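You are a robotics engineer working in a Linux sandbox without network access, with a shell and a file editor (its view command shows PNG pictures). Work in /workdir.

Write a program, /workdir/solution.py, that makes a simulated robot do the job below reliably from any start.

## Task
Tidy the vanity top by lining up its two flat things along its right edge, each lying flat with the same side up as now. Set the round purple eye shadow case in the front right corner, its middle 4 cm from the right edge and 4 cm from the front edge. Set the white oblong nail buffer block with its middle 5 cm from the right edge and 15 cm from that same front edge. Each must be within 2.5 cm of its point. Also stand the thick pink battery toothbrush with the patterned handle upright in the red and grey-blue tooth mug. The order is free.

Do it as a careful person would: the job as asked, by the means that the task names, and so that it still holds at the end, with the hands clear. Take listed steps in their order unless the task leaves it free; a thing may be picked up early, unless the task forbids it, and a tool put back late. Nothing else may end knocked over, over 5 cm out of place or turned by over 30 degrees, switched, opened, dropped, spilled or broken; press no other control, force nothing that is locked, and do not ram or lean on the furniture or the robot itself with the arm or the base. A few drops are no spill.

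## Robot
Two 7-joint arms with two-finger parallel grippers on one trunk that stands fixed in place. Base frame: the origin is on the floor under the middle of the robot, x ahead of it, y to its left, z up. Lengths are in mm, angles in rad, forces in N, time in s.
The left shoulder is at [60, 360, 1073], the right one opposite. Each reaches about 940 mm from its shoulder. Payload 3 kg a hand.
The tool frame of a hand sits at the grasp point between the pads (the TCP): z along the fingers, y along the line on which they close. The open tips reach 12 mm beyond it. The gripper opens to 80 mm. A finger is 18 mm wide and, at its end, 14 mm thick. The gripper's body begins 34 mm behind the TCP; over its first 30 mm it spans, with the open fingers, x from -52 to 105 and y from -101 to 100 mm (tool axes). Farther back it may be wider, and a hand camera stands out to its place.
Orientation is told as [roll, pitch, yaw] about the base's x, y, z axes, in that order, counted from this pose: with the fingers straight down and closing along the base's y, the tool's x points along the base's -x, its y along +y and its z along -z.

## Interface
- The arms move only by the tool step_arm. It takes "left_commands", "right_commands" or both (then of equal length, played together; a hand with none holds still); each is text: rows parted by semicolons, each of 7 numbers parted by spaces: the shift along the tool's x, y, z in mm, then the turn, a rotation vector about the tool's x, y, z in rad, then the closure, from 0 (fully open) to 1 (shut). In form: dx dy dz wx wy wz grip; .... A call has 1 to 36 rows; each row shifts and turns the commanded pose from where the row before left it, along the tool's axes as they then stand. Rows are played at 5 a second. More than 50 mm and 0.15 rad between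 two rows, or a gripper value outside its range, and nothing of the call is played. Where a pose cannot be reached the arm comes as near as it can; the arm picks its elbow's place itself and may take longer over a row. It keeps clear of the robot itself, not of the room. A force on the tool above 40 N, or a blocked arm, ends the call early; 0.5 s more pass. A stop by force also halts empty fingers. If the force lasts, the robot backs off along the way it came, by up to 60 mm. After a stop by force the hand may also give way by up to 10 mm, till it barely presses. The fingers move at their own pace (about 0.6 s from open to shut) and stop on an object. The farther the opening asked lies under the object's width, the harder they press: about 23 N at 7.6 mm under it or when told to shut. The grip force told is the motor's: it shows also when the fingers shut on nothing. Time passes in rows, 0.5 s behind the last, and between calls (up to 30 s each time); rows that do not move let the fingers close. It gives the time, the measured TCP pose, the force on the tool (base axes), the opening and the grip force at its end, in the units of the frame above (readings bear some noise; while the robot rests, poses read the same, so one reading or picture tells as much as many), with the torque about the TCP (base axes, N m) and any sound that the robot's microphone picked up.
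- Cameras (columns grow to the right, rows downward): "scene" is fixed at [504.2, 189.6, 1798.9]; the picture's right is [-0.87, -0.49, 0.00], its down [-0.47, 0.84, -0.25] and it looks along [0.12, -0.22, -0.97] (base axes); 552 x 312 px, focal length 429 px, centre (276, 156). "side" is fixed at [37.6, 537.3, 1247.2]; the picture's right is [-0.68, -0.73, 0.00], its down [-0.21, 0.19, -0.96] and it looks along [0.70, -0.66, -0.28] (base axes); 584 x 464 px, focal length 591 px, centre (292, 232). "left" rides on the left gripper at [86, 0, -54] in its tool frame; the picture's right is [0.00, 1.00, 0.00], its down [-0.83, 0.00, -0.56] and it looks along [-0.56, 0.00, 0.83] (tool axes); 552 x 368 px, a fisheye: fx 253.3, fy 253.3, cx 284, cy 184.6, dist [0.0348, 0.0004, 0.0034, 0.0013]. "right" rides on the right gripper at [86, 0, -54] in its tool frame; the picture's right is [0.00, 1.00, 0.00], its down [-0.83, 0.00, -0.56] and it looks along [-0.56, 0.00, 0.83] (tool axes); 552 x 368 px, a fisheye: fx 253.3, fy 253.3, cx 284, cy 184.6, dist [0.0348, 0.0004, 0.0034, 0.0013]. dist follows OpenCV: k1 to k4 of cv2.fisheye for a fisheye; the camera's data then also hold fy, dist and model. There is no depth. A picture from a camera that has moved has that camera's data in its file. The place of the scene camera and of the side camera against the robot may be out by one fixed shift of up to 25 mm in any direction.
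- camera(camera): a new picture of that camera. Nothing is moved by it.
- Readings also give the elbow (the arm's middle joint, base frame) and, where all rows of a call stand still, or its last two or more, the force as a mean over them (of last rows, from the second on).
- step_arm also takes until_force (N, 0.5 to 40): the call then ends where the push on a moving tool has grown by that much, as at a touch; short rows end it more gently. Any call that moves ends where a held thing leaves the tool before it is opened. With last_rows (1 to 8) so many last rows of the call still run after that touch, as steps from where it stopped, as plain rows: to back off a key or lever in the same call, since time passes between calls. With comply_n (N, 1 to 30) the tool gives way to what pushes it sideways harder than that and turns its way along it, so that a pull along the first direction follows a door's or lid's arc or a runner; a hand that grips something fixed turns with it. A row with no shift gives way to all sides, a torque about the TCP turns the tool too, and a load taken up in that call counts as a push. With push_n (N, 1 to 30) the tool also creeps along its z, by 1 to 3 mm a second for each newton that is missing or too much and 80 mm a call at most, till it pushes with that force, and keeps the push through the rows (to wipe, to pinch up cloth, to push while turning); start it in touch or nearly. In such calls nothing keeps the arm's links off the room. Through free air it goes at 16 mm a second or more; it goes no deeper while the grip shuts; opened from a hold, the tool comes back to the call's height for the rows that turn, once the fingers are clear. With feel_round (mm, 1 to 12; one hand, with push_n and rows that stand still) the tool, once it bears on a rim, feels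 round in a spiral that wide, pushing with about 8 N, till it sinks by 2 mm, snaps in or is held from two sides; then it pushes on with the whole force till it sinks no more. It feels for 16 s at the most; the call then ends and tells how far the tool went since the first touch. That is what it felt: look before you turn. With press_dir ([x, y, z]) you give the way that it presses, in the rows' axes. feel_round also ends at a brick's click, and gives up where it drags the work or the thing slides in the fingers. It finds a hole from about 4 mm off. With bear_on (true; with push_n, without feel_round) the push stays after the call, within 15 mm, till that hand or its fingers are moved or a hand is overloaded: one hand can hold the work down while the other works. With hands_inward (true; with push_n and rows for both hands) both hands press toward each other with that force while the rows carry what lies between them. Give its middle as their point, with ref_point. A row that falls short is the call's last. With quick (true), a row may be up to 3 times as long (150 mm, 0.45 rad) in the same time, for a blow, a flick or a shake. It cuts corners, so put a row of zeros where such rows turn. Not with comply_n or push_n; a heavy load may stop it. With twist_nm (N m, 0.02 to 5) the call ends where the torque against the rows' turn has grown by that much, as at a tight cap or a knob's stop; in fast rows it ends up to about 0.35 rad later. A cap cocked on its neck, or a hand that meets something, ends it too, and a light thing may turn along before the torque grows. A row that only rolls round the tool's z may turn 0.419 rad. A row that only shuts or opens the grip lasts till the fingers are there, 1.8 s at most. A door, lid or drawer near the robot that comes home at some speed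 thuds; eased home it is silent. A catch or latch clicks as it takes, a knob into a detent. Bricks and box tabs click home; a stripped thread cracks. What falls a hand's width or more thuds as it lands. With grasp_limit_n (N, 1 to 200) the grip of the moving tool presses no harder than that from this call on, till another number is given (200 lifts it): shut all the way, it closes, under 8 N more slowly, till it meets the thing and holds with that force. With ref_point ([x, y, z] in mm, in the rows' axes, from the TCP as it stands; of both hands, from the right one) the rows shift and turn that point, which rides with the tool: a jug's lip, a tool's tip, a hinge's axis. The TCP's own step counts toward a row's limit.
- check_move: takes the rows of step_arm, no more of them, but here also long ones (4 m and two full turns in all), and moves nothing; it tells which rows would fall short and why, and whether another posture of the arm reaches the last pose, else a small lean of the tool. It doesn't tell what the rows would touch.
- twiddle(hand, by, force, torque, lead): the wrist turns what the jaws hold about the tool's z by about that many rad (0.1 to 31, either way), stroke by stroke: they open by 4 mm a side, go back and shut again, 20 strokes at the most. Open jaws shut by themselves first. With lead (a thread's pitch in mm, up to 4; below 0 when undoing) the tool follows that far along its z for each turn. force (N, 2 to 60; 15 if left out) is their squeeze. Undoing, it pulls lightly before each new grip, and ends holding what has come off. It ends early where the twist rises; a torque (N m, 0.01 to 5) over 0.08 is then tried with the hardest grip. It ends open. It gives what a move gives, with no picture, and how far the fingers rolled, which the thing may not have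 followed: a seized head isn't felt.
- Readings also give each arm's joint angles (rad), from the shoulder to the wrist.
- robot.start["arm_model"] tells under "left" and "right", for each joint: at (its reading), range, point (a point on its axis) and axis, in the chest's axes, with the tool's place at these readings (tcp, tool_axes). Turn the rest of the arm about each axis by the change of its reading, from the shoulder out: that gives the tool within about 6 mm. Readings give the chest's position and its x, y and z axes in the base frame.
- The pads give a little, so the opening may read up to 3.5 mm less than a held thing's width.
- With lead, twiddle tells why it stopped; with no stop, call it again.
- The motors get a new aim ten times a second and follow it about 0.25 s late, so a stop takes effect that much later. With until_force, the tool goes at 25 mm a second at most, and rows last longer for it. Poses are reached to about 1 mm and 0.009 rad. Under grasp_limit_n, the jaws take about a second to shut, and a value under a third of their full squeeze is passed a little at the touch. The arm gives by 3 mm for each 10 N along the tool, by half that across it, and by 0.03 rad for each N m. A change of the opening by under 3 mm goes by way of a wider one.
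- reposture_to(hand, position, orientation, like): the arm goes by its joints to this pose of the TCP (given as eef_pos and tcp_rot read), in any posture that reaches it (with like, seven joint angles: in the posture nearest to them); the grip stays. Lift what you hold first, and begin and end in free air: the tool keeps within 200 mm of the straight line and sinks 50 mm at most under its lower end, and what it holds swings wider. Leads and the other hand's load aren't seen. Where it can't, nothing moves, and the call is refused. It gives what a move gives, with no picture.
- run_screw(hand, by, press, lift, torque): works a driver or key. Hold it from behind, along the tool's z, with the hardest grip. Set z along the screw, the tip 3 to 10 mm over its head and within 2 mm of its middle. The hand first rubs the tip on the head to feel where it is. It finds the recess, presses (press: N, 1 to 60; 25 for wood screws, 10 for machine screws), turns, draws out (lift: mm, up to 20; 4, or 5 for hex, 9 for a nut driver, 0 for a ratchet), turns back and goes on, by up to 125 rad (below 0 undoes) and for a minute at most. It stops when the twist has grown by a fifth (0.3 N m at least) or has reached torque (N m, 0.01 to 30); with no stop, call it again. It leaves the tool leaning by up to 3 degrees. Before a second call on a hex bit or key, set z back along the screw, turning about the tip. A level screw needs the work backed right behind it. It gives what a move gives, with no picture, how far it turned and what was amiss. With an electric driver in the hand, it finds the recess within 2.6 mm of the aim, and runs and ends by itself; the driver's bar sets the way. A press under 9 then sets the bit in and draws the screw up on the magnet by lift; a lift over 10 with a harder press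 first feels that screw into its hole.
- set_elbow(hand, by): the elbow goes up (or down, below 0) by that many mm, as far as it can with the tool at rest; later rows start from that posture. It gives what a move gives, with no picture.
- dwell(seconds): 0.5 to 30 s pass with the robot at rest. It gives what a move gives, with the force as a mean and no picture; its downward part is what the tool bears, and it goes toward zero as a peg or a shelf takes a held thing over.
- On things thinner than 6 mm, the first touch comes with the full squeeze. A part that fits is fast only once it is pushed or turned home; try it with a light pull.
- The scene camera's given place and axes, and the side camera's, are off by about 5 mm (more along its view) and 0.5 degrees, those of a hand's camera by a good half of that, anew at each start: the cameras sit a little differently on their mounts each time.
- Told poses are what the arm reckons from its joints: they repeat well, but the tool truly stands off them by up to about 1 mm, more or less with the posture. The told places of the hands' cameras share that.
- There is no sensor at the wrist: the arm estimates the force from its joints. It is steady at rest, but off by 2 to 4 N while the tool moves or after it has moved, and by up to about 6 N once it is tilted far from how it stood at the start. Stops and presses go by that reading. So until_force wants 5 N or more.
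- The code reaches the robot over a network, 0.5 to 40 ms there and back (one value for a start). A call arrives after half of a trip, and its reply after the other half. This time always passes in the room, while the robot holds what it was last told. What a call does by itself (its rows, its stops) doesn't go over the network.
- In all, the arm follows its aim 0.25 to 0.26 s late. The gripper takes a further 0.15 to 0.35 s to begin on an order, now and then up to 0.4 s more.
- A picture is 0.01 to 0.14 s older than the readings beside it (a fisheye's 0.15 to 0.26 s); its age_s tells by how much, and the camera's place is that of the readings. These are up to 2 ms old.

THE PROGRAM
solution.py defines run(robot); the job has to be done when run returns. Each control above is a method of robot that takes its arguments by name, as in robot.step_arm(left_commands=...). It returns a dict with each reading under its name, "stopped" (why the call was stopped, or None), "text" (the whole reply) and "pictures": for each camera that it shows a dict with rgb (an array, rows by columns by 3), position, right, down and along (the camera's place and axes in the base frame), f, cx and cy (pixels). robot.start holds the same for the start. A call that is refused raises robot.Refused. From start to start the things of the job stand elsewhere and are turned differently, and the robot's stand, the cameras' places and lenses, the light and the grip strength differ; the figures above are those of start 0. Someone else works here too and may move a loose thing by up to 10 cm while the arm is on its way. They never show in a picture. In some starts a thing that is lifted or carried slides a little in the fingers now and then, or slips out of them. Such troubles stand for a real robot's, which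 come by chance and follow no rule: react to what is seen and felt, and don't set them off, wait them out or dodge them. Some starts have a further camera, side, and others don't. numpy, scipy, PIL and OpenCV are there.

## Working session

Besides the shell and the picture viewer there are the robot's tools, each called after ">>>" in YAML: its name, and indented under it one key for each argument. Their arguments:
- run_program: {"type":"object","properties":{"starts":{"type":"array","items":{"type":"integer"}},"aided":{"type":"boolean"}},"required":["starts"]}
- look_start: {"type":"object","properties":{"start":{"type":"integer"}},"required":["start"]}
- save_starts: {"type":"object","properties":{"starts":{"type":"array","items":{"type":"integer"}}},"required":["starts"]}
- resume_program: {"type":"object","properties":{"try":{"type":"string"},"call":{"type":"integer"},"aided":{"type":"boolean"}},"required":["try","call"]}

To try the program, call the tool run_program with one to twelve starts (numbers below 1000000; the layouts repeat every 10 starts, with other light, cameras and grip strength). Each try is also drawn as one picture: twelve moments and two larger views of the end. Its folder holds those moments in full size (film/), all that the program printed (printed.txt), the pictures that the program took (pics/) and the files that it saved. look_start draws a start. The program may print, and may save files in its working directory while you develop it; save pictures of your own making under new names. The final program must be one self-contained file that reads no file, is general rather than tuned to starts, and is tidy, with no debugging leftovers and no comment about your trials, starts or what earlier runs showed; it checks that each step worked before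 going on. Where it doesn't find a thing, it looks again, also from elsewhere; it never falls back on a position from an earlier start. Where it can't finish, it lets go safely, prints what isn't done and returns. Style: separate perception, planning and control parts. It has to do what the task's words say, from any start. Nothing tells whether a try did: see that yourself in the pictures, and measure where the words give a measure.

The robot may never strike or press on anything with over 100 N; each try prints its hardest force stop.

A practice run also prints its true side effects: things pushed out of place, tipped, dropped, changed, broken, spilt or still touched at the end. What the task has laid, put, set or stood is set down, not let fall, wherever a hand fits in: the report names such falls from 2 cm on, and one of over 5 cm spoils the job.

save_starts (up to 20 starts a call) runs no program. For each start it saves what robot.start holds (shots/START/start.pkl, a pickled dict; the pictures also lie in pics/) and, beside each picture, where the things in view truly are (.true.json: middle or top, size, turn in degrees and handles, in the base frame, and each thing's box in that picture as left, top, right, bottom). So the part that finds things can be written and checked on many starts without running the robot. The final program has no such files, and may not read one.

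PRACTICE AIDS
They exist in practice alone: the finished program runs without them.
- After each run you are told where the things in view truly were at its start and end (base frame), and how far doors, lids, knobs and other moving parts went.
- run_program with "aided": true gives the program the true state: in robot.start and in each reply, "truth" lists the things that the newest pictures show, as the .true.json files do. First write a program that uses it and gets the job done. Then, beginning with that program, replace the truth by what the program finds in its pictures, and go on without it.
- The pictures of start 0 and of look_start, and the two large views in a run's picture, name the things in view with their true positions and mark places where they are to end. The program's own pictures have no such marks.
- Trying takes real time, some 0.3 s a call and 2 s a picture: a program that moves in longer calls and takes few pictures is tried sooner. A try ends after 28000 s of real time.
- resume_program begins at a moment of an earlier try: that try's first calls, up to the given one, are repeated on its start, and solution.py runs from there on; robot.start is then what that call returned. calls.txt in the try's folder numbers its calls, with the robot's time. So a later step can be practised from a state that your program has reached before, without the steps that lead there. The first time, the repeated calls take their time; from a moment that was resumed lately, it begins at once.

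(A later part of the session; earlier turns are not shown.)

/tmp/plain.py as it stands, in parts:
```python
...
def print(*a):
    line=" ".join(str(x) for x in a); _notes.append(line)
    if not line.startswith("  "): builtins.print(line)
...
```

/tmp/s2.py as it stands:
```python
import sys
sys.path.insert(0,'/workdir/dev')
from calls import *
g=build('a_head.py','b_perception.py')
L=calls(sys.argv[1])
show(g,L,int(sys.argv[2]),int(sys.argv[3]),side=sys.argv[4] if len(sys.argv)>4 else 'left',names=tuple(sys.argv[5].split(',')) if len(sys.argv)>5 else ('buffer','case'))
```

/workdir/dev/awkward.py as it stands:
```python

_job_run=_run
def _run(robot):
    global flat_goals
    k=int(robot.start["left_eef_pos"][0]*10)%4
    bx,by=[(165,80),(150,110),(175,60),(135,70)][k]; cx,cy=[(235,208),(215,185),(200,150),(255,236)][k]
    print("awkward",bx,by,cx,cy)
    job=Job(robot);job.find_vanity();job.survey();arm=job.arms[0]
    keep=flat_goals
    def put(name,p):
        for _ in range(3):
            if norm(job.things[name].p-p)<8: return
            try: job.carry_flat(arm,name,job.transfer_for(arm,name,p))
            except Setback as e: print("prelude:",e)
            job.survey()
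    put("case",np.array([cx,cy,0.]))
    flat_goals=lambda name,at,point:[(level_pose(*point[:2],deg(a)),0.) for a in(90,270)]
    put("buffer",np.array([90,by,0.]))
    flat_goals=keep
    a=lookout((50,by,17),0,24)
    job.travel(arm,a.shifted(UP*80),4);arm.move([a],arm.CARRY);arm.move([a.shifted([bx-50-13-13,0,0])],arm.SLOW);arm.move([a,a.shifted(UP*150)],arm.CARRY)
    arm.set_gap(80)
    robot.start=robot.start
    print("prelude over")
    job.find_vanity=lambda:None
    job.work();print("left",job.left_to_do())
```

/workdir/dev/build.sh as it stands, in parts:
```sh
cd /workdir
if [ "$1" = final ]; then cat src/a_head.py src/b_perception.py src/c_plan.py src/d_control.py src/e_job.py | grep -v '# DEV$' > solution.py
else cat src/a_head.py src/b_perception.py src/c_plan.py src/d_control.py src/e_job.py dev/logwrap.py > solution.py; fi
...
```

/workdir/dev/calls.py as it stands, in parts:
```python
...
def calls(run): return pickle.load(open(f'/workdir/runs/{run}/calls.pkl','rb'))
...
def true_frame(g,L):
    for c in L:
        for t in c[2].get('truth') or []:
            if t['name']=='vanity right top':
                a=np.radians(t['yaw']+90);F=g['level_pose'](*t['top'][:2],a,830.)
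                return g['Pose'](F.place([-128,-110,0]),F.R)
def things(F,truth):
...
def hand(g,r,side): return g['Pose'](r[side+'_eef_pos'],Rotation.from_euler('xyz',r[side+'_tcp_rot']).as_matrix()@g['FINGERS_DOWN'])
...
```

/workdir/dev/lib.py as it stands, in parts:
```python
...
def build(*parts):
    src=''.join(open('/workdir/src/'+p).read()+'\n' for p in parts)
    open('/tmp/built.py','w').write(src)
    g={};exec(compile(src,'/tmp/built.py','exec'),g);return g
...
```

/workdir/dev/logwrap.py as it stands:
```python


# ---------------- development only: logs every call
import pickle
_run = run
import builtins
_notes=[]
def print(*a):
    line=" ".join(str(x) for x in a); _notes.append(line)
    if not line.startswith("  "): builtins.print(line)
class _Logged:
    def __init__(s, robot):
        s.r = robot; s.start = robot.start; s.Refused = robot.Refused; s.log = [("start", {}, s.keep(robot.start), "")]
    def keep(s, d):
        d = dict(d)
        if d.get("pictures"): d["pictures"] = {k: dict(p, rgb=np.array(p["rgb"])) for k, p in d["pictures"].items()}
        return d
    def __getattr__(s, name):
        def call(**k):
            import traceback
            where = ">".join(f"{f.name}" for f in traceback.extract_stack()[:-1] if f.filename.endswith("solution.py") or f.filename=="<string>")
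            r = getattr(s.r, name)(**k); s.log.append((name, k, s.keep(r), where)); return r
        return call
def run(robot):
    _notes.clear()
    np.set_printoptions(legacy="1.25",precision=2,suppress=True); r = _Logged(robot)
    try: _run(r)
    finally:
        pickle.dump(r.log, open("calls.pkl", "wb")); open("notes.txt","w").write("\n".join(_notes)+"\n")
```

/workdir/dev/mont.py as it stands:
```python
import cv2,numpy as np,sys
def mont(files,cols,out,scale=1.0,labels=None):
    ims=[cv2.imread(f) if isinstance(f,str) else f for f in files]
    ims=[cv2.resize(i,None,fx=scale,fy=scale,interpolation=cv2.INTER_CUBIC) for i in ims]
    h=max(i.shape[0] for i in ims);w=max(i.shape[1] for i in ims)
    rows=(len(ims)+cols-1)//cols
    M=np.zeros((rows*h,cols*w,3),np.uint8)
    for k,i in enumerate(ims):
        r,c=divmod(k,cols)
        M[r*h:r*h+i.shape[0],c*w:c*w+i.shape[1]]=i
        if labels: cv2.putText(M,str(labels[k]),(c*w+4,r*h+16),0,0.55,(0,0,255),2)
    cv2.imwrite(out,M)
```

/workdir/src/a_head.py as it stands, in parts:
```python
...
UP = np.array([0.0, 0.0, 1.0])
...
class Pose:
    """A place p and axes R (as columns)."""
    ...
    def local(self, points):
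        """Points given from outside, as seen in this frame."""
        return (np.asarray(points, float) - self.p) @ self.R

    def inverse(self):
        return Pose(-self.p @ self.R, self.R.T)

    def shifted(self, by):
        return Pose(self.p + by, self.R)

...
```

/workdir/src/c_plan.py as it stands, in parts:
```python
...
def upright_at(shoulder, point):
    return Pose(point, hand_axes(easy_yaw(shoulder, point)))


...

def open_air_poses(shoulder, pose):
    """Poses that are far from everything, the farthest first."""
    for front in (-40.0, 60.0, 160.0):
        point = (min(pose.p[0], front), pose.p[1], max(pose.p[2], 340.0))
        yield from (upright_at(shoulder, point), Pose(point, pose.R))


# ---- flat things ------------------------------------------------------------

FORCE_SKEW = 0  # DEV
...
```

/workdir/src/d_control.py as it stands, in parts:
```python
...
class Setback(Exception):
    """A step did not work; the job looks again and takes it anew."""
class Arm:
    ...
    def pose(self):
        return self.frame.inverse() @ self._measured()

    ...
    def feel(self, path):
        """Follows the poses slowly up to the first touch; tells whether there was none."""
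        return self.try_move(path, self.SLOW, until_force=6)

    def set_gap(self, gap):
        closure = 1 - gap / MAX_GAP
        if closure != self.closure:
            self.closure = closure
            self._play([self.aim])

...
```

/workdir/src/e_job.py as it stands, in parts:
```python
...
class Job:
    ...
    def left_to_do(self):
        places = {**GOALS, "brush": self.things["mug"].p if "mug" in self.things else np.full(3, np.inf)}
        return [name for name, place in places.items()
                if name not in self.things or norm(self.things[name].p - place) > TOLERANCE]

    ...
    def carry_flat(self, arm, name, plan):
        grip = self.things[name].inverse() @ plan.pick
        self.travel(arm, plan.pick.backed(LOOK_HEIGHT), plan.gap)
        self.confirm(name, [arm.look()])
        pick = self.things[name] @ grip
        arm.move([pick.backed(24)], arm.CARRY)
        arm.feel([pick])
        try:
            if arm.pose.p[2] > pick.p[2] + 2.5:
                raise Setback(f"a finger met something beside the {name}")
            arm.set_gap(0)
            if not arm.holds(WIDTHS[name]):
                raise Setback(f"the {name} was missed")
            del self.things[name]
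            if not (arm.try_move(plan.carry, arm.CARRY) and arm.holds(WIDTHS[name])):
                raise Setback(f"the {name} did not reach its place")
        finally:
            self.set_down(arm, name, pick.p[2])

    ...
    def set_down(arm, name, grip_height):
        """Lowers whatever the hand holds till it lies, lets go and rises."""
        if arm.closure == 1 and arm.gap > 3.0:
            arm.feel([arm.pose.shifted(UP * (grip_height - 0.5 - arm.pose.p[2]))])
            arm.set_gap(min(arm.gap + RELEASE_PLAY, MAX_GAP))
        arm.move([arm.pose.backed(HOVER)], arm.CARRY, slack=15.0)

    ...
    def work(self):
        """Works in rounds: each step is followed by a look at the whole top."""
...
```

```bash
cd /workdir; python3 - <<'E'
import sys
sys.path.insert(0,'/workdir/dev')
from calls import *
g=build('a_head.py','b_perception.py')
L=calls('019_start27');F=true_frame(g,L)
np.set_printoptions(precision=2)
for i,c in enumerate(L):
    if i>110 and c[0] in('step_arm','reposture_to'):
        h=F.inverse()@hand(g,c[2],'left')
        print(i,c[0][:4],c[3].split('>')[-3:],h.p.round(),round(np.degrees(g['hand_yaw'](h))),np.round(c[2]['left_joint angles'],2),F.local(c[2]['left_elbow']).round())
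print(F.local([60,360,1073]))
E
```

```text
111 step ['try_travel', 'try_move', '_play'] [-41. 258. 199.] -25 [ 0.18 -1.49 -0.8   2.94 -0.8   1.63  0.39] [-403.  560.  325.]
114 step ['try_travel', 'try_move', '_play'] [129. 168. 230.] 10 [ 0.47 -0.88 -0.89  2.68 -1.14  1.03  1.26] [-279.  490.  485.]
117 step ['try_travel', 'try_move', '_play'] [169. 329. 209.] -30 [ 0.35 -1.24 -1.24  2.56 -1.14  1.09  0.08] [-327.  567.  370.]
121 step ['try_travel', 'try_move', '_play'] [129. 136. 148.] -49 [ 0.8  -1.05 -1.31  2.62 -1.14  1.04  0.22] [-191.  534.  418.]
123 step ['move', 'try_move', '_play'] [145. 123.  39.] -49 [ 1.04 -1.   -1.7   2.57 -1.42  0.84  0.34] [-127.  513.  404.]
124 step ['feel', 'try_move', '_play'] [148. 119.  15.] -49 [ 1.11 -1.01 -1.78  2.54 -1.48  0.81  0.38] [-110.  508.  396.]
125 step ['carry_flat', 'set_gap', '_play'] [148. 119.  16.] -49 [ 1.11 -1.01 -1.78  2.54 -1.48  0.81  0.38] [-110.  508.  396.]
126 step ['carry_flat', 'try_move', '_play'] [136.  48.  27.] 0 [ 1.38 -0.88 -1.75  2.49 -1.48  0.91  1.49] [-66. 434. 433.]
127 step ['feel', 'try_move', '_play'] [137.  48.  18.] 0 [ 1.41 -0.88 -1.78  2.48 -1.51  0.9   1.51] [-61. 432. 430.]
128 step ['set_down', 'set_gap', '_play'] [137.  48.  18.] 0 [ 1.41 -0.88 -1.78  2.48 -1.51  0.9   1.51] [-61. 432. 430.]
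129 step ['move', 'try_move', '_play'] [121.  48.  91.] 0 [ 1.22 -0.85 -1.5   2.54 -1.31  0.98  1.42] [-103.  449.  456.]
131 step ['try_travel', 'try_move', '_play'] [-42.  47. 340.] -44 [ 1.13 -1.14 -0.71  2.43 -0.65  1.71  0.71] [-135.  499.  431.]
132 repo ['make_ready', 'unwind', 'unwind'] [-42.  46. 340.] -44 [-0.19 -0.76  0.13  2.49  0.09  1.41 -0.1 ] [-413.  351.  528.]
134 step ['try_travel', 'try_move', '_play'] [-62. 127. 200.] 1 [-0.39 -0.99  0.21  2.96  0.19  1.17  0.44] [-484.  339.  485.]
137 step ['try_travel', 'try_move', '_play'] [ 39.  39. 170.] 10 [-0.52 -0.41  0.37  2.66  0.19  0.87  0.67] [-335.  256.  564.]
140 step ['try_travel', 'try_move', '_play'] [-43. 258. 200.] -25 [-0.61 -1.11 -0.12  3.02 -0.11  1.23 -0.27] [-515.  322.  458.]
143 step ['try_travel', 'try_move', '_play'] [129. 168. 229.] 10 [-0.77 -0.58  0.29  2.79 -0.06  0.52  0.52] [-383.  250.  551.]
146 step ['try_travel', 'try_move', '_play'] [167. 329. 209.] -29 [-0.46 -0.44 -0.52  2.67  0.06  0.56 -0.74] [-330.  333.  559.]
150 step ['try_travel', 'try_move', '_play'] [159. 196. 140.] -15 [-0.5  -0.26 -0.12  2.82  0.04  0.17 -0.13] [-276.  282.  569.]
152 step ['move', 'try_move', '_play'] [205. 187.  39.] -15 [-0.48  0.21  0.06  2.54  1.2  -0.06 -1.11] [-138.  223.  535.]
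153 step ['feel', 'try_move', '_play'] [214. 184.  17.] -15 [-0.62  0.3   0.21  2.44  1.44 -0.1  -1.37] [-108.  226.  520.]
154 step ['carry_flat', 'set_gap', '_play'] [214. 184.  17.] -15 [-0.62  0.3   0.21  2.44  1.44 -0.1  -1.37] [-108.  226.  520.]
155 step ['carry_flat', 'try_move', '_play'] [39. 39. 30.] -15 [ 0.87  0.25 -0.76  2.51  2.51 -0.15 -1.85] [-230.  131.  535.]
156 step ['feel', 'try_move', '_play'] [39. 39. 20.] -15 [ 0.87  0.28 -0.75  2.51  2.52 -0.12 -1.83] [-231.  121.  530.]
157 step ['set_down', 'set_gap', '_play'] [39. 39. 20.] -15 [ 0.87  0.28 -0.75  2.51  2.52 -0.12 -1.83] [-231.  121.  530.]
158 step ['move', 'try_move', '_play'] [10. 47. 88.] -15 [ 2.    0.09 -1.85  2.57  2.57 -0.32 -1.93] [-252.  195.  560.]
[-275.05  271.22  243.  ]
```

```bash
cd /workdir; python3 - <<'E'
import re
p='src/c_plan.py';s=open(p).read()
old=s[s.index('def open_air_poses'):s.index('# ---- flat things')]
new='''def open_air_poses(shoulder, pose):
    """Poses that are far from everything, the farthest first."""
    for front, height in ((-40, 340), (60, 340), (160, 340), (-40, 240), (60, 240), (-40, 160),
                          (60, 160), (60, 110)):
        point = (min(pose.p[0], front), pose.p[1], max(pose.p[2], height))
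        yield from (upright_at(shoulder, point), Pose(point, pose.R))


'''
s=s.replace(old,new);open(p,'w').write(s)
E
cat > dev/build_awk.sh <<'E'
cd /workdir
cat src/a_head.py src/b_perception.py src/c_plan.py src/d_control.py src/e_job.py dev/logwrap.py dev/awkward.py > solution.py
python -c "import solution"
E
bash dev/build_awk.sh; diff <(tail -40 solution.py) <(tail -40 runs/019_start27/solution.py) | head -70
```

```text
1,19d0
<         if d.get("pictures"): d["pictures"] = {k: dict(p, rgb=np.array(p["rgb"])) for k, p in d["pictures"].items()}
<         return d
<     def __getattr__(s, name):
<         def call(**k):
<             import traceback
<             where = ">".join(f"{f.name}" for f in traceback.extract_stack()[:-1] if f.filename.endswith("solution.py") or f.filename=="<string>")
<             r = getattr(s.r, name)(**k); s.log.append((name, k, s.keep(r), where)); return r
<         return call
< def run(robot):
<     _notes.clear()
<     np.set_printoptions(legacy="1.25",precision=2,suppress=True); r = _Logged(robot)
<     try: _run(r)
<     finally:
<         pickle.dump(r.log, open("calls.pkl", "wb")); open("notes.txt","w").write("\n".join(_notes)+"\n")
< 
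< _job_run=_run
< def _run(robot):
<     global flat_goals
<     k=int(robot.start["left_eef_pos"][0]*10)%4
40a22,40
> class _Logged:
>     def __init__(s, robot):
>         s.r = robot; s.start = robot.start; s.Refused = robot.Refused; s.log = [("start", {}, s.keep(robot.start), "")]
>     def keep(s, d):
>         d = dict(d)
>         if d.get("pictures"): d["pictures"] = {k: dict(p, rgb=np.array(p["rgb"])) for k, p in d["pictures"].items()}
>         return d
>     def __getattr__(s, name):
>         def call(**k):
>             import traceback
>             where = ">".join(f"{f.name}" for f in traceback.extract_stack()[:-1] if f.filename.endswith("solution.py") or f.filename=="<string>")
>             r = getattr(s.r, name)(**k); s.log.append((name, k, s.keep(r), where)); return r
>         return call
> def run(robot):
>     _notes.clear()
>     np.set_printoptions(legacy="1.25",precision=2,suppress=True); r = _Logged(robot)
>     try: _run(r)
>     finally:
>         pickle.dump(r.log, open("calls.pkl", "wb")); open("notes.txt","w").write("\n".join(_notes)+"\n")
```

>>> run_program:
  starts: [27,37,47]
  aided: true

```text
start 27: the program ran to its end; ended at 325 s after 317 calls; force stops 0; side effects: none; picture: runs/020_start27/film.png
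truly, at the start (base frame, mm): nail buffer middle [377.0, 488.0, 838.0], turned -45.0 degrees; vanity right top top [459.0, 531.0, 830.0], turned -45.0 degrees; eye shadow case middle [439.0, 650.0, 835.0], turned 130.0 degrees; battery toothbrush middle [494.0, 787.0, 919.0], turned -45.0 degrees; tooth mug middle [538.0, 719.0, 893.0], turned -45.0 degrees; toothbrush middle [536.0, 597.0, 938.0], turned -140.0 degrees; toothbrush middle [528.0, 612.0, 938.0], turned -161.0 degrees; mouth rinse bottle flip lid middle [598.0, 611.0, 1000.0], turned to -0.0 degrees (shut 0.0, open 150.0); toothbrush middle [549.0, 585.0, 938.0], turned -120.0 degrees; toothbrush middle [566.0, 579.0, 938.0], turned -96.0 degrees; toothbrush middle [583.0, 580.0, 938.0], turned -77.0 degrees; toothbrush middle [561.0, 672.0, 938.0], turned 105.0 degrees; toothpaste tube middle [544.0, 639.0, 920.0], turned 30.0 degrees
truly, at the end (base frame, mm): nail buffer middle [518.0, 501.0, 838.0], turned 45.0 degrees; vanity right top top [459.0, 531.0, 830.0], turned -45.0 degrees; eye shadow case middle [448.0, 418.0, 835.0], turned -170.0 degrees; battery toothbrush middle [546.0, 716.0, 923.0], turned -66.0 degrees; tooth mug middle [538.0, 719.0, 893.0], turned -45.0 degrees; washbasin tap lever middle [303.0, 937.0, 937.0], turned to -0.0 degrees (shut 0.0, open 28.0); hand lotion bottle pump middle [136.0, 1129.0, 1029.0], slid to -0.0 (shut 0.0, open 13.0)
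truly, parts that move: mouth rinse bottle flip lid turns from 0 (shut) to 150 (open) degrees: -0 at the start, -0 to -0 on the way, -0 at the end; eye shadow case lid turns from 0 (shut) to 125 (open) degrees: -0 at the start, -0 to 0.2 on the way, 0.1 at the end; washbasin tap lever turns from 0 (shut) to 28 (open) degrees: -0 at the start, -0 to -0 on the way, -0 at the end; lotion bottle pump slides from 0 (shut) to 13 (open) mm: -0 at the start, -0 to -0 on the way, -0 at the end; hand lotion bottle pump slides from 0 (shut) to 13 (open) mm: -0 at the start, -0 to -0 on the way, -0 at the end
awkward 150 110 215 185
prelude over
Looking again: a finger met something beside the case
Looking again: a finger met something beside the case
left []

start 37: the program ran to its end; ended at 290 s after 216 calls; force stops 0; side effects: none; picture: runs/020_start37/film.png
truly, at the start (base frame, mm): nail buffer middle [378.0, 488.0, 838.0], turned -45.0 degrees; vanity right top top [460.0, 530.0, 830.0], turned -45.0 degrees; eye shadow case middle [439.0, 650.0, 835.0], turned 130.0 degrees; battery toothbrush middle [494.0, 787.0, 919.0], turned -45.0 degrees; tooth mug middle [538.0, 719.0, 893.0], turned -45.0 degrees; toothbrush middle [536.0, 596.0, 938.0], turned -140.0 degrees; toothbrush middle [528.0, 612.0, 938.0], turned -162.0 degrees; mouth rinse bottle flip lid middle [598.0, 610.0, 1000.0], turned to -0.0 degrees (shut 0.0, open 150.0); toothbrush middle [549.0, 585.0, 938.0], turned -120.0 degrees; toothbrush middle [567.0, 579.0, 938.0], turned -96.0 degrees; toothbrush middle [584.0, 580.0, 938.0], turned -77.0 degrees; toothbrush middle [561.0, 671.0, 938.0], turned 105.0 degrees; toothpaste tube middle [544.0, 639.0, 920.0],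 turned 30.0 degrees; mouth rinse bottle middle [598.0, 610.0, 917.0], turned -45.0 degrees; toothbrush middle [619.0, 637.0, 938.0], turned 12.0 degrees; toothpaste tube middle [592.0, 653.0, 938.0], turned -40.0 degrees
truly, at the end (base frame, mm): nail buffer middle [523.0, 509.0, 838.0], turned -135.0 degrees; vanity right top top [460.0, 530.0, 830.0], turned -45.0 degrees; eye shadow case middle [449.0, 419.0, 835.0], turned 161.0 degrees; battery toothbrush middle [531.0, 721.0, 924.0], turned -72.0 degrees; tooth mug middle [539.0, 719.0, 893.0], turned -45.0 degrees; washbasin tap lever middle [303.0, 937.0, 937.0], turned to -0.0 degrees (shut 0.0, open 28.0); hand lotion bottle pump middle [137.0, 1129.0, 1029.0], slid to -0.0 (shut 0.0, open 13.0)
truly, parts that move: mouth rinse bottle flip lid turns from 0 (shut) to 150 (open) degrees: -0 at the start, -0 to -0 on the way, -0 at the end; eye shadow case lid turns from 0 (shut) to 125 (open) degrees: -0 at the start, -0 to -0 on the way, -0 at the end; washbasin tap lever turns from 0 (shut) to 28 (open) degrees: -0 at the start, -0 to -0 on the way, -0 at the end; lotion bottle pump slides from 0 (shut) to 13 (open) mm: -0 at the start, -0 to -0 on the way, -0 at the end; hand lotion bottle pump slides from 0 (shut) to 13 (open) mm: -0 at the start, -0 to -0 on the way, -0 at the end
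awkward 165 80 235 208
prelude over
Looking again: the case was missed
left []

start 47: the program crashed; ended at 24 s after 22 calls; force stops 0; side effects: none; picture: runs/020_start47/film.png
truly, at the start (base frame, mm): nail buffer middle [377.0, 488.0, 838.0], turned -45.0 degrees; vanity right top top [459.0, 531.0, 830.0], turned -45.0 degrees; eye shadow case middle [439.0, 650.0, 835.0], turned 130.0 degrees; battery toothbrush middle [494.0, 787.0, 919.0], turned -45.0 degrees; tooth mug middle [538.0, 719.0, 893.0], turned -45.0 degrees; toothbrush middle [549.0, 585.0, 938.0], turned -120.0 degrees; toothbrush middle [536.0, 597.0, 938.0], turned -140.0 degrees; mouth rinse bottle flip lid middle [598.0, 611.0, 1000.0], turned to -0.0 degrees (shut 0.0, open 150.0); toothbrush middle [528.0, 612.0, 938.0], turned -161.0 degrees; toothbrush middle [566.0, 579.0, 938.0], turned -96.0 degrees; toothbrush middle [583.0, 580.0, 938.0], turned -77.0 degrees; toothpaste tube middle [544.0, 639.0, 920.0], turned 30.0 degrees; toothbrush middle [561.0, 672.0, 938.0], turned 105.0 degrees; mouth rinse bottle middle [598.0, 611.0, 917.0], turned -45.0 degrees; toothbrush middle [619.0, 637.0, 938.0], turned 12.0 degrees; toothpaste tube middle [592.0, 653.0, 938.0], turned -40.0 degrees
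truly, at the end (base frame, mm): nail buffer middle [377.0, 488.0, 838.0], turned -45.0 degrees; vanity right top top [459.0, 531.0, 830.0], turned -45.0 degrees; eye shadow case middle [439.0, 650.0, 835.0], turned 130.0 degrees; battery toothbrush middle [494.0, 787.0, 919.0], turned -45.0 degrees; tooth mug middle [538.0, 719.0, 893.0], turned -45.0 degrees; eye shadow case lid middle [439.0, 650.0, 843.0], turned to -0.0 degrees (shut 0.0, open 125.0); toothbrush middle [528.0, 612.0, 938.0], turned -161.0 degrees; washbasin tap lever middle [303.0, 937.0, 937.0], turned to -0.0 degrees (shut 0.0, open 28.0); battery toothbrush middle [517.0, 767.0, 919.0], turned -45.0 degrees; toothbrush middle [561.0, 672.0, 938.0], turned 105.0 degrees; toothbrush middle [536.0, 597.0, 938.0], turned -140.0 degrees; toothpaste tube middle [544.0, 639.0, 920.0], turned 30.0 degrees; hair grip middle [505.0, 706.0, 836.0], turned -60.0 degrees; toothbrush middle [549.0, 585.0, 938.0], turned -120.0 degrees; mouth rinse bottle flip lid middle [598.0, 611.0, 1000.0], turned to -0.0 degrees (shut 0.0, open 150.0); toothbrush middle [566.0, 579.0, 938.0], turned -96.0 degrees
truly, parts that move: mouth rinse bottle flip lid turns from 0 (shut) to 150 (open) degrees: -0 at the start, -0 to -0 on the way, -0 at the end; eye shadow case lid turns from 0 (shut) to 125 (open) degrees: -0 at the start, -0 to -0 on the way, -0 at the end; washbasin tap lever turns from 0 (shut) to 28 (open) degrees: -0 at the start, -0 to -0 on the way, -0 at the end
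awkward 135 70 255 236
Traceback (most recent call last):
  File "solution.py", line 1412, in run
    try: _run(r)
         ~~~~^^^
  File "solution.py", line 1430, in _run
    put("case",np.array([cx,cy,0.]))
    ~~~^^^^^^^^^^^^^^^^^^^^^^^^^^^^^
  File "solution.py", line 1427, in put
    try: job.carry_flat(arm,name,job.transfer_for(arm,name,p))
         ~~~~~~~~~~~~~~^^^^^^^^^^^^^^^^^^^^^^^^^^^^^^^^^^^^^^^
  File "solution.py", line 1237, in carry_flat
    grip = self.things[name].inverse() @ plan.pick
                                         ^^^^^^^^^
AttributeError: 'NoneType' object has no attribute 'pick'
```

```bash
cd /workdir; python3 /tmp/s2.py 020_start27 130 270 left buffer,case | grep -v "survey>looks" | grep -v check| cut -c1-250; python3 - <<'E'
import sys
sys.path.insert(0,'/workdir/dev')
from calls import *
g=build('a_head.py','b_perception.py')
L=calls('020_start27');F=true_frame(g,L)
np.set_printoptions(precision=2)
for i,c in enumerate(L):
    if i>130 and c[0] in('step_arm','reposture_to') and ('carry_flat' in c[3] or 'unwind' in c[3]):
        h=F.inverse()@hand(g,c[2],'left')
        print(i,c[0][:4],c[3].split('>')[-3:],h.p.round(),round(np.degrees(g['hand_yaw'](h))),np.round(c[2]['left_joint angles'],2),c[2]['stopped'])
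E
```

```text
130 step_ take_next_step>move_a_flat>carry_flat>feel t=174 [215.6 180.5  20.8] yaw-15 gap71.5 F[ 0.5 -0.4  0.5] stopped in row 7 (left hand): the force on the tool changed by as much as was asked; the commanded pose now lies on the row's line, as far
131 step_ take_next_step>move_a_flat>carry_flat>set_down>move t=176 [186.3 188.   89.2] yaw-15 gap71.5 F[2.5 0.7 0.4]  | buffer[149  47   8] case[216 180   5]
149 step_ take_next_step>move_a_flat>carry_flat>travel>try_travel t=194 [160.5 190.9 139.7] yaw-15 gap71.5 F[ 2.2 -1.1 -0.5]  | buffer[149  47   8] case[216 180   5]
150 camer take_next_step>move_a_flat>carry_flat>look | buffer[149  47   8] case[216 180   5]
151 step_ take_next_step>move_a_flat>carry_flat>move t=197 [207.3 180.8  38.8] yaw-15 gap71.5 F[1.  0.2 0.6]  | buffer[149  47   8] case[216 180   5]
152 step_ take_next_step>move_a_flat>carry_flat>feel t=199 [216.5 178.   19.7] yaw-15 gap71.5 F[ 1.  -1.2  0.6] stopped in row 7 (left hand): the force on the tool changed by as much as was asked; the commanded pose now lies on the row's line, as far
153 step_ take_next_step>move_a_flat>carry_flat>set_down>move t=201 [187.1 185.8  88.1] yaw-15 gap71.5 F[ 1.5 -0.6 -0.9]  | buffer[149  47   8] case[216 180   5]
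171 step_ take_next_step>move_a_flat>carry_flat>travel>try_travel t=218 [162.2 192.2 140.6] yaw-15 gap71.5 F[ 1.6 -0.1  0.9]  | buffer[149  47   8] case[216 180   5]
172 camer take_next_step>move_a_flat>carry_flat>look | buffer[149  47   8] case[216 180   5]
173 step_ take_next_step>move_a_flat>carry_flat>move t=221 [208.1 181.2  40. ] yaw-15 gap71.5 F[ 1.4 -1.2  0.6]  | buffer[149  47   8] case[216 180   5]
174 step_ take_next_step>move_a_flat>carry_flat>feel t=223 [216.1 178.9  16.7] yaw-15 gap71.5 F[2.3 0.1 0.4]  | buffer[149  47   8] case[216 180   5]
175 step_ take_next_step>move_a_flat>carry_flat>set_gap t=225 [216.1 178.9  16.8] yaw-15 gap50.6 F[2.2 0.1 0.2]  | buffer[149  47   8] case[216 178   5]
176 step_ take_next_step>move_a_flat>carry_flat t=230 [40.2 38.4 29.1] yaw-15 gap50.6 F[1.6 0.2 0. ]  | buffer[149  47   8] case[40 38 14]t1
177 step_ take_next_step>move_a_flat>carry_flat>set_down>feel t=232 [40.2 38.4 20.3] yaw-15 gap50.6 F[ 1.7 -0.5  0.9] stopped in row 5 (left hand): the force on the tool changed by as much as was asked; the commanded pose now lies on the row's line, 
178 step_ take_next_step>move_a_flat>carry_flat>set_down>set_gap t=233 [40.1 38.4 20.3] yaw-15 gap64.7 F[ 1.3 -0.4  0.6]  | buffer[149  47   8] case[40 38  5]
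179 step_ take_next_step>move_a_flat>carry_flat>set_down>move t=235 [10.8 46.4 88.3] yaw-15 gap64.7 F[ 0.8 -1.4 -0.5]  | buffer[149  47   8] case[40 38  5]
131 step ['move', 'try_move', '_play'] [186. 188.  89.] -15 [-0.15 -0.03 -0.4   2.74  0.34  0.01 -0.35] None
149 step ['try_travel', 'try_move', '_play'] [161. 191. 140.] -15 [-0.36 -0.26 -0.28  2.82 -0.13  0.17 -0.  ] None
151 step ['move', 'try_move', '_play'] [207. 181.  39.] -15 [-0.2   0.22 -0.2   2.51  1.31 -0.01 -1.18] None
152 step ['feel', 'try_move', '_play'] [217. 178.  20.] -15 [-0.26  0.3  -0.14  2.43  1.5  -0.01 -1.36] stopped in row 7 (left hand): the force on the tool changed by as much as was asked; the commanded pose now lies on the row's line, as far along as the tool got
153 step ['move', 'try_move', '_play'] [187. 186.  88.] -15 [-0.02 -0.02 -0.53  2.74  0.31  0.   -0.33] None
171 step ['try_travel', 'try_move', '_play'] [162. 192. 141.] -15 [-0.27 -0.27 -0.41  2.81 -0.27  0.18  0.1 ] None
173 step ['move', 'try_move', '_play'] [208. 181.  40.] -15 [-0.02  0.24 -0.38  2.51  1.35  0.02 -1.2 ] None
174 step ['feel', 'try_move', '_play'] [216. 179.  17.] -15 [-0.08  0.33 -0.33  2.41  1.6   0.04 -1.43] None
175 step ['carry_flat', 'set_gap', '_play'] [216. 179.  17.] -15 [-0.08  0.33 -0.33  2.41  1.6   0.04 -1.44] None
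176 step ['carry_flat', 'try_move', '_play'] [40. 38. 29.] -15 [ 0.9   0.26 -0.78  2.51  2.53 -0.14 -1.86] None
177 step ['feel', 'try_move', '_play'] [40. 38. 20.] -15 [ 0.89  0.29 -0.78  2.51  2.53 -0.11 -1.85] stopped in row 5 (left hand): the force on the tool changed by as much as was asked; the commanded pose now lies on the row's line, as far along as the tool got
178 step ['set_down', 'set_gap', '_play'] [40. 38. 20.] -15 [ 0.89  0.29 -0.78  2.51  2.53 -0.11 -1.85] None
179 step ['move', 'try_move', '_play'] [11. 46. 88.] -15 [ 1.99  0.1  -1.85  2.57  2.58 -0.31 -1.95] None
258 step ['try_travel', 'try_move', '_play'] [-40.  46. 159.] -15 [ 2.83  0.3  -2.65  2.57  2.88 -0.52 -2.22] None
259 repo ['make_ready', 'unwind', 'unwind'] [-41.  46. 340.] -44 [-0.2  -0.76  0.13  2.49  0.09  1.4  -0.1 ] None
299 step ['try_travel', 'try_move', '_play'] [-41. 266. 340.] -1 [-0.7  -1.08 -0.04  2.65 -0.03  1.57  0.04] None
300 repo ['make_ready', 'unwind', 'unwind'] [-41. 265. 341.] -1 [-0.61 -1.08 -0.09  2.65 -0.08  1.57  0.11] None
```

```bash
cd /workdir; python3 - <<'E'
import sys,glob,os
sys.path.insert(0,'/workdir/dev')
from calls import *
np.set_printoptions(precision=2)
for d in sorted(glob.glob('runs/01[6-8]_*')):
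    run=os.path.basename(d);L=calls(run);out=[]
    for i,c in enumerate(L):
        if c[0]=='step_arm' and 'until_force' in c[1]:
            side='left' if 'left_commands' in c[1] else 'right'
            w=c[3].split('>');k=w[w.index('feel')-1]
            j=c[2][side+'_joint angles']
            out.append(f"{k[:7]}{'!' if c[2]['stopped'] else ''}:{j[5]:.2f}")
    print(run,' '.join(out))
E
```

```text
016_start42 carry_f:0.43 set_dow:0.57 carry_f:0.67 set_dow!:0.67 grip_ne:-0.27 carry_b:-0.25 carry_b!:-0.34 put_bac:-0.36
016_start43 carry_f:0.48 carry_f:0.75 set_dow:0.21 carry_f:0.48 set_dow:0.44 grip_ne:-0.23 carry_b:-0.17 carry_b!:-0.28 put_bac:-0.30
016_start44 carry_f:0.58 set_dow:0.86 carry_f!:0.64 carry_f:0.62 set_dow:0.56 grip_ne:-0.06 carry_b:-0.04 carry_b:-0.15 put_bac:-0.19
016_start45 carry_f:0.25 set_dow:0.51 carry_f:0.61 set_dow:0.68 grip_ne:0.28 carry_b:0.07 carry_b!:0.27 put_bac:0.30
016_start46 carry_f:0.34 set_dow:0.50 carry_f:0.57 set_dow:0.62 grip_ne:-0.37 carry_b:-0.04 carry_b:-0.10 carry_b!:-0.26 put_bac:-0.26
016_start47 carry_f:0.22 set_dow:0.24 carry_f:0.45 set_dow!:0.35 grip_ne:-0.50 carry_b:-0.05 carry_b:-0.03 carry_b!:0.29 put_bac:0.29
016_start48 carry_f:0.76 set_dow:0.91 carry_f:0.68 set_dow:0.62 grip_ne:0.02 carry_b:0.36 carry_b:0.26 carry_b:0.14 put_bac:0.11
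016_start49 carry_f:0.48 set_dow!:0.67 carry_f:0.68 carry_f:0.71 set_dow:0.75 grip_ne:-0.23 carry_b:-0.26 carry_b:-0.36 put_bac:-0.39
016_start50 carry_f:0.49 carry_f:0.62 set_dow!:0.70 carry_f:0.78 set_dow:0.77 grip_ne:-0.17 carry_b:-0.07 carry_b:-0.16 put_bac:-0.19
016_start51 carry_f:0.62 set_dow:0.67 carry_f:0.71 set_dow!:0.75 grip_ne:-0.23 carry_b:-0.19 carry_b:-0.31 put_bac:-0.34
016_start52 carry_f:0.42 carry_f:0.45 set_dow:0.59 carry_f:0.69 set_dow:0.68 grip_ne:-0.27 carry_b:-0.20 carry_b!:-0.29 put_bac:-0.31
016_start53 carry_f:0.46 set_dow:0.66 carry_f:0.45 carry_f:0.66 carry_f:0.71 set_dow:0.74 grip_ne:-0.23 carry_b:0.04 carry_b:-0.04 carry_b:-0.16 put_bac:-0.18
017_start46 carry_f:0.34 set_dow:0.50 carry_f:0.58 set_dow:0.63 grip_ne:-0.36 carry_b:-0.35 carry_b!:-0.45 put_bac:-0.52
017_start48 carry_f:0.77 set_dow:0.90 carry_f:0.68 set_dow!:0.61 grip_ne:0.02 carry_b:0.01 carry_b:-0.07 put_bac:-0.20
017_start52 carry_f:0.42 set_dow!:0.57 carry_f:0.67 set_dow:0.67 grip_ne:-0.29 carry_b:-0.29 carry_b:-0.37 put_bac:-0.44
017_start53 carry_f:0.46 set_dow:0.66 carry_f:0.45 carry_f:0.45 set_dow:0.41 grip_ne:-0.23 carry_b:-0.35 carry_b!:-0.45 put_bac:-0.54
017_start54 carry_f:0.58 carry_f:0.70 set_dow:0.88 carry_f:0.63 set_dow:0.58 grip_ne:-0.06 carry_b:-0.16 carry_b:-0.24 put_bac:-0.36
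017_start55 carry_f:0.25 set_dow:0.51 carry_f:0.61 set_dow:0.68 grip_ne:0.24 carry_b:0.07 carry_b!:0.29 put_bac:0.39
017_start57 carry_f:0.24 set_dow!:0.23 carry_f:0.45 set_dow:0.34 grip_ne:-0.51 carry_b:-0.27 carry_b!:-0.31 put_bac:-0.29
017_start59 carry_f:0.45 set_dow:0.66 carry_f:0.68 set_dow:0.74 grip_ne:-0.23 carry_b:-0.26 carry_b:-0.38 put_bac:-0.46
018_start61 carry_f:0.44 set_dow:0.36 carry_f:0.78 set_dow:0.49 grip_ne:0.68 carry_b:1.00 carry_b!:1.04 put_bac:1.07
018_start65 carry_f:0.38 set_dow!:0.30 carry_f:0.76 set_dow!:0.42 grip_ne:0.80 carry_b:1.15 carry_b!:1.21 put_bac:1.27
018_start66 carry_f:0.33 carry_f:0.53 set_dow:0.47 carry_f:0.97 set_dow:0.63 grip_ne:0.78 carry_b:1.20 carry_b!:1.26 put_bac:1.31
018_start67 
```

```bash
cd /workdir; python3 - <<'E'
import sys,glob,os
sys.path.insert(0,'/workdir/dev')
from calls import *
np.set_printoptions(precision=2)
g=build('a_head.py','b_perception.py')
for d in sorted(glob.glob('runs/01[7-9]_*')+glob.glob('runs/020*')):
    run=os.path.basename(d);L=calls(run);out=[];F=true_frame(g,L)
    for i,c in enumerate(L):
        if c[0]=='step_arm' and 'put_back' in c[3]:
            side='left' if 'left_commands' in c[1] else 'right'
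            j=c[2][side+'_joint angles']
            h=F.inverse()@hand(g,c[2],side);h0=F.inverse()@hand(g,L[i-1][2],side)
            out.append(f"{(h.p-h0.p).round()} j6={j[5]:.2f} j5={j[4]:.2f} {'SHORT' if 'short' in c[2]['text'] else ''}")
    print(run,' | '.join(out))
L=calls('017_start53')
print([c[2]['text'] for c in L if c[0]=='step_arm' and 'put_back' in c[3]][-1][:900])
E
```

```text
017_start46 [-37.  24.  -4.] j6=-0.52 j5=-0.22  | [-50.  36.  34.] j6=-0.53 j5=-0.35 
017_start48 [-38.  24.  -4.] j6=-0.20 j5=-0.38  | [-49.  36.  34.] j6=-0.27 j5=-0.40 
017_start52 [-38.  23.  -8.] j6=-0.44 j5=0.08  | [-50.  37.  36.] j6=-0.46 j5=0.02 
017_start53 [-36.  28.  -4.] j6=-0.54 j5=-0.48  | [-50.  40.  28.] j6=-0.57 j5=-0.44 
017_start54 [-35.  28.  -6.] j6=-0.36 j5=-0.51  | [-48.  41.  33.] j6=-0.43 j5=-0.54 
017_start55 [-37.  24.  -4.] j6=0.39 j5=-2.44  | [-49.  35.  35.] j6=0.36 j5=-2.40 
017_start57 [-35.  27.  -5.] j6=-0.29 j5=-0.20  | [-48.  39.  33.] j6=-0.14 j5=-0.25 
017_start59 [-38.  23.  -4.] j6=-0.46 j5=-0.38  | [-50.  37.  32.] j6=-0.51 j5=-0.46 
018_start61 [-38.  24.  -4.] j6=1.07 j5=-0.87  | [-50.  37.  33.] j6=1.17 j5=-0.87 
018_start65 [-37.  24.  -5.] j6=1.27 j5=-1.24  | [-50.  37.  33.] j6=1.37 j5=-1.19 
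018_start66 [-35.  28.  -4.] j6=1.31 j5=-0.89  | [-48.  40.  30.] j6=1.43 j5=-0.87 
018_start67 
019_start20 [-35.  28.  -3.] j6=-0.31 j5=-0.62  | [-48.  40.  31.] j6=-0.35 j5=-0.68 
019_start21 [-38.  24.  -4.] j6=-0.45 j5=0.05  | [-50.  36.  32.] j6=-0.48 j5=-0.02 
019_start22 
019_start27 
019_start28 [-38.  24.  -8.] j6=-0.22 j5=-0.60  | [-50.  37.  36.] j6=-0.30 j5=-0.62 
019_start36 [-34.  27.  -4.] j6=-0.55 j5=-0.32  | [-49.  41.  29.] j6=-0.57 j5=-0.43 
020_start27 [-37.  23.  -4.] j6=-0.39 j5=0.03  | [-51.  36.  32.] j6=-0.27 j5=-0.01 
020_start37 [-35.  27.  -5.] j6=-0.33 j5=-0.38  | [-49.  40.  30.] j6=-0.18 j5=-0.45 
020_start47 
t: 172.8
left_eef_pos: [688.4, 114.4, 1012.3]
left_tcp_rot: [-0.145, -1.147, -0.52]
left_contact_force: [0.4, -1.7, 1.2]
left_mean force: [0.06, -2.19, 1.3]
left_torque: [0.34, 0.24, 0.04]
left_finger_gap: 27.9
left_grip_force: 0.0
left_joint angles: [-0.445, 0.588, 0.744, 2.222, -0.442, -0.572, -0.113]
left_elbow: [288.1, 407.1, 1302.0]
right_eef_pos: [330.5, -365.0, 1206.9]
right_tcp_rot: [0.0, 0.002, -0.016]
right_contact_force: [-1.7, 1.9, -0.9]
right_mean force: [-1.86, 1.87, -0.87]
right_torque: [-0.2, -0.27, 0.24]
right_finger_gap: 80.1
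right_grip_force: 0.1
right_joint angles: [0.072, -0.92, -0.056, 2.485, -0.045, 1.578, 0.054]
right_elbow: [-141.1, -379.1, 1330.0]
left joints allow a turn about the tool's z of: [3.491, -3.491]
chest position: [0.1, -0.1, 1073.1]
chest axes: [[1.0, 0.0, 0.0], [0.0, 1.0, 0.0], [0.0, 0.0, 1.0]]
```

```bash
cd /workdir; python3 - <<'E'
import sys,glob,os
sys.path.insert(0,'/workdir/dev')
from calls import *
g=build('a_head.py','b_perception.py')
for s in range(42,52):
    L=calls('016_start%d'%s);F=true_frame(g,L);T={}
    for c in L[:22]:
        for k,v in things(F,c[2].get('truth')).items(): T.setdefault(k,v)
    print(s%10,F.p.round(),round(np.degrees(F.yaw)),' '.join(f"{k}{v[0][:2].round().astype(int)}/{np.degrees(v[1]):.0f}" for k,v in sorted(T.items())))
E
```

```text
2 [ 472. -110.  830.] 0 brush[334 267]/-90 buffer[ 65 181]/-90 case[147 189]/-70 green brush[336 237]/-90 mug[317 188]/-90
3 [ 472. -160.  830.] 0 brush[334 267]/-90 buffer[ 47 117]/-90 case[168 170]/-90 green brush[336 237]/-90 mug[317 188]/-90
4 [ 522. -210.  830.] 0 brush[334 267]/-90 buffer[ 70 170]/-90 case[157 145]/-17 green brush[336 237]/-90 mug[317 188]/-90
5 [ 372. -160.  830.] 0 brush[334 267]/-90 buffer[ 30 219]/-90 case[134 201]/95 green brush[336 237]/-90 mug[317 188]/-90
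6 [ 422. -110.  830.] 0 brush[334 267]/-90 buffer[ 38 104]/-90 case[127 205]/-109 green brush[336 237]/-90 mug[317 188]/-90
7 [446. 363. 830.] 45 brush[334 266]/-90 buffer[ 40 138]/-90 case[198 208]/85 green brush[336 236]/-90 mug[317 187]/-90
8 [ 572. -160.  830.] 0 brush[334 267]/-90 buffer[66 80]/-90 case[168 170]/-90 green brush[336 237]/-90 mug[317 188]/-90
9 [ 472. -160.  830.] 0 brush[334 267]/-90 buffer[25 96]/-90 case[102 161]/-118 green brush[336 237]/-90 mug[317 188]/-90
0 [ 522. -110.  830.] 0 brush[334 267]/-90 buffer[ 55 186]/-90 case[116 147]/-12 green brush[336 237]/-90 mug[317 188]/-90
1 [ 472. -160.  830.] 0 brush[334 267]/-90 buffer[83 38]/-90 case[140 194]/-83 green brush[336 237]/-90 mug[317 188]/-90
```

```bash
cd /workdir; python3 - <<'E'
p='src/d_control.py';s=open(p).read()
s=s.replace('''    def set_gap(self, gap):''','''    def sink_to(self, pose, slack):
        """Feels its way down to this pose; tells whether it ended within slack of its height.

        The force is only an estimate, so it takes two stops to prove a touch."""
        for _ in range(2):
            self.feel([pose])
            if self.pose.p[2] < pose.p[2] + slack:
                return True
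        return False

    def set_gap(self, gap):''')
open(p,'w').write(s)
p='src/e_job.py';s=open(p).read()
s=s.replace('''        arm.feel([pick])
        try:
            if arm.pose.p[2] > pick.p[2] + 2.5:
''','''        try:
            if not arm.sink_to(pick, 2.5):
''')
s=s.replace('''            arm.feel([arm.pose.shifted(UP * (grip_height - 0.5 - arm.pose.p[2]))])
''','''            arm.sink_to(arm.pose.shifted(UP * (grip_height - 0.5 - arm.pose.p[2])), 7.0)
''')
open(p,'w').write(s)
E
cat > dev/forced.py <<'E'


_check=Job.check_load
def _run(robot):
    stages=[[2,8],[3,8],[4,6],[1,5]][int(robot.start["left_eef_pos"][0]*10)%4]
    n=[0]
    def check(self,arm):
        v=_check(self,arm);n[0]+=1
        if n[0] in stages: raise Setback(f"forced {n[0]}")
        return v
    Job.check_load=check
    job=Job(robot);job.work();print("left",job.left_to_do())
E
cat src/a_head.py src/b_perception.py src/c_plan.py src/d_control.py src/e_job.py dev/logwrap.py dev/forced.py > solution.py; python -c "import solution"
```

```text
(no output)
```

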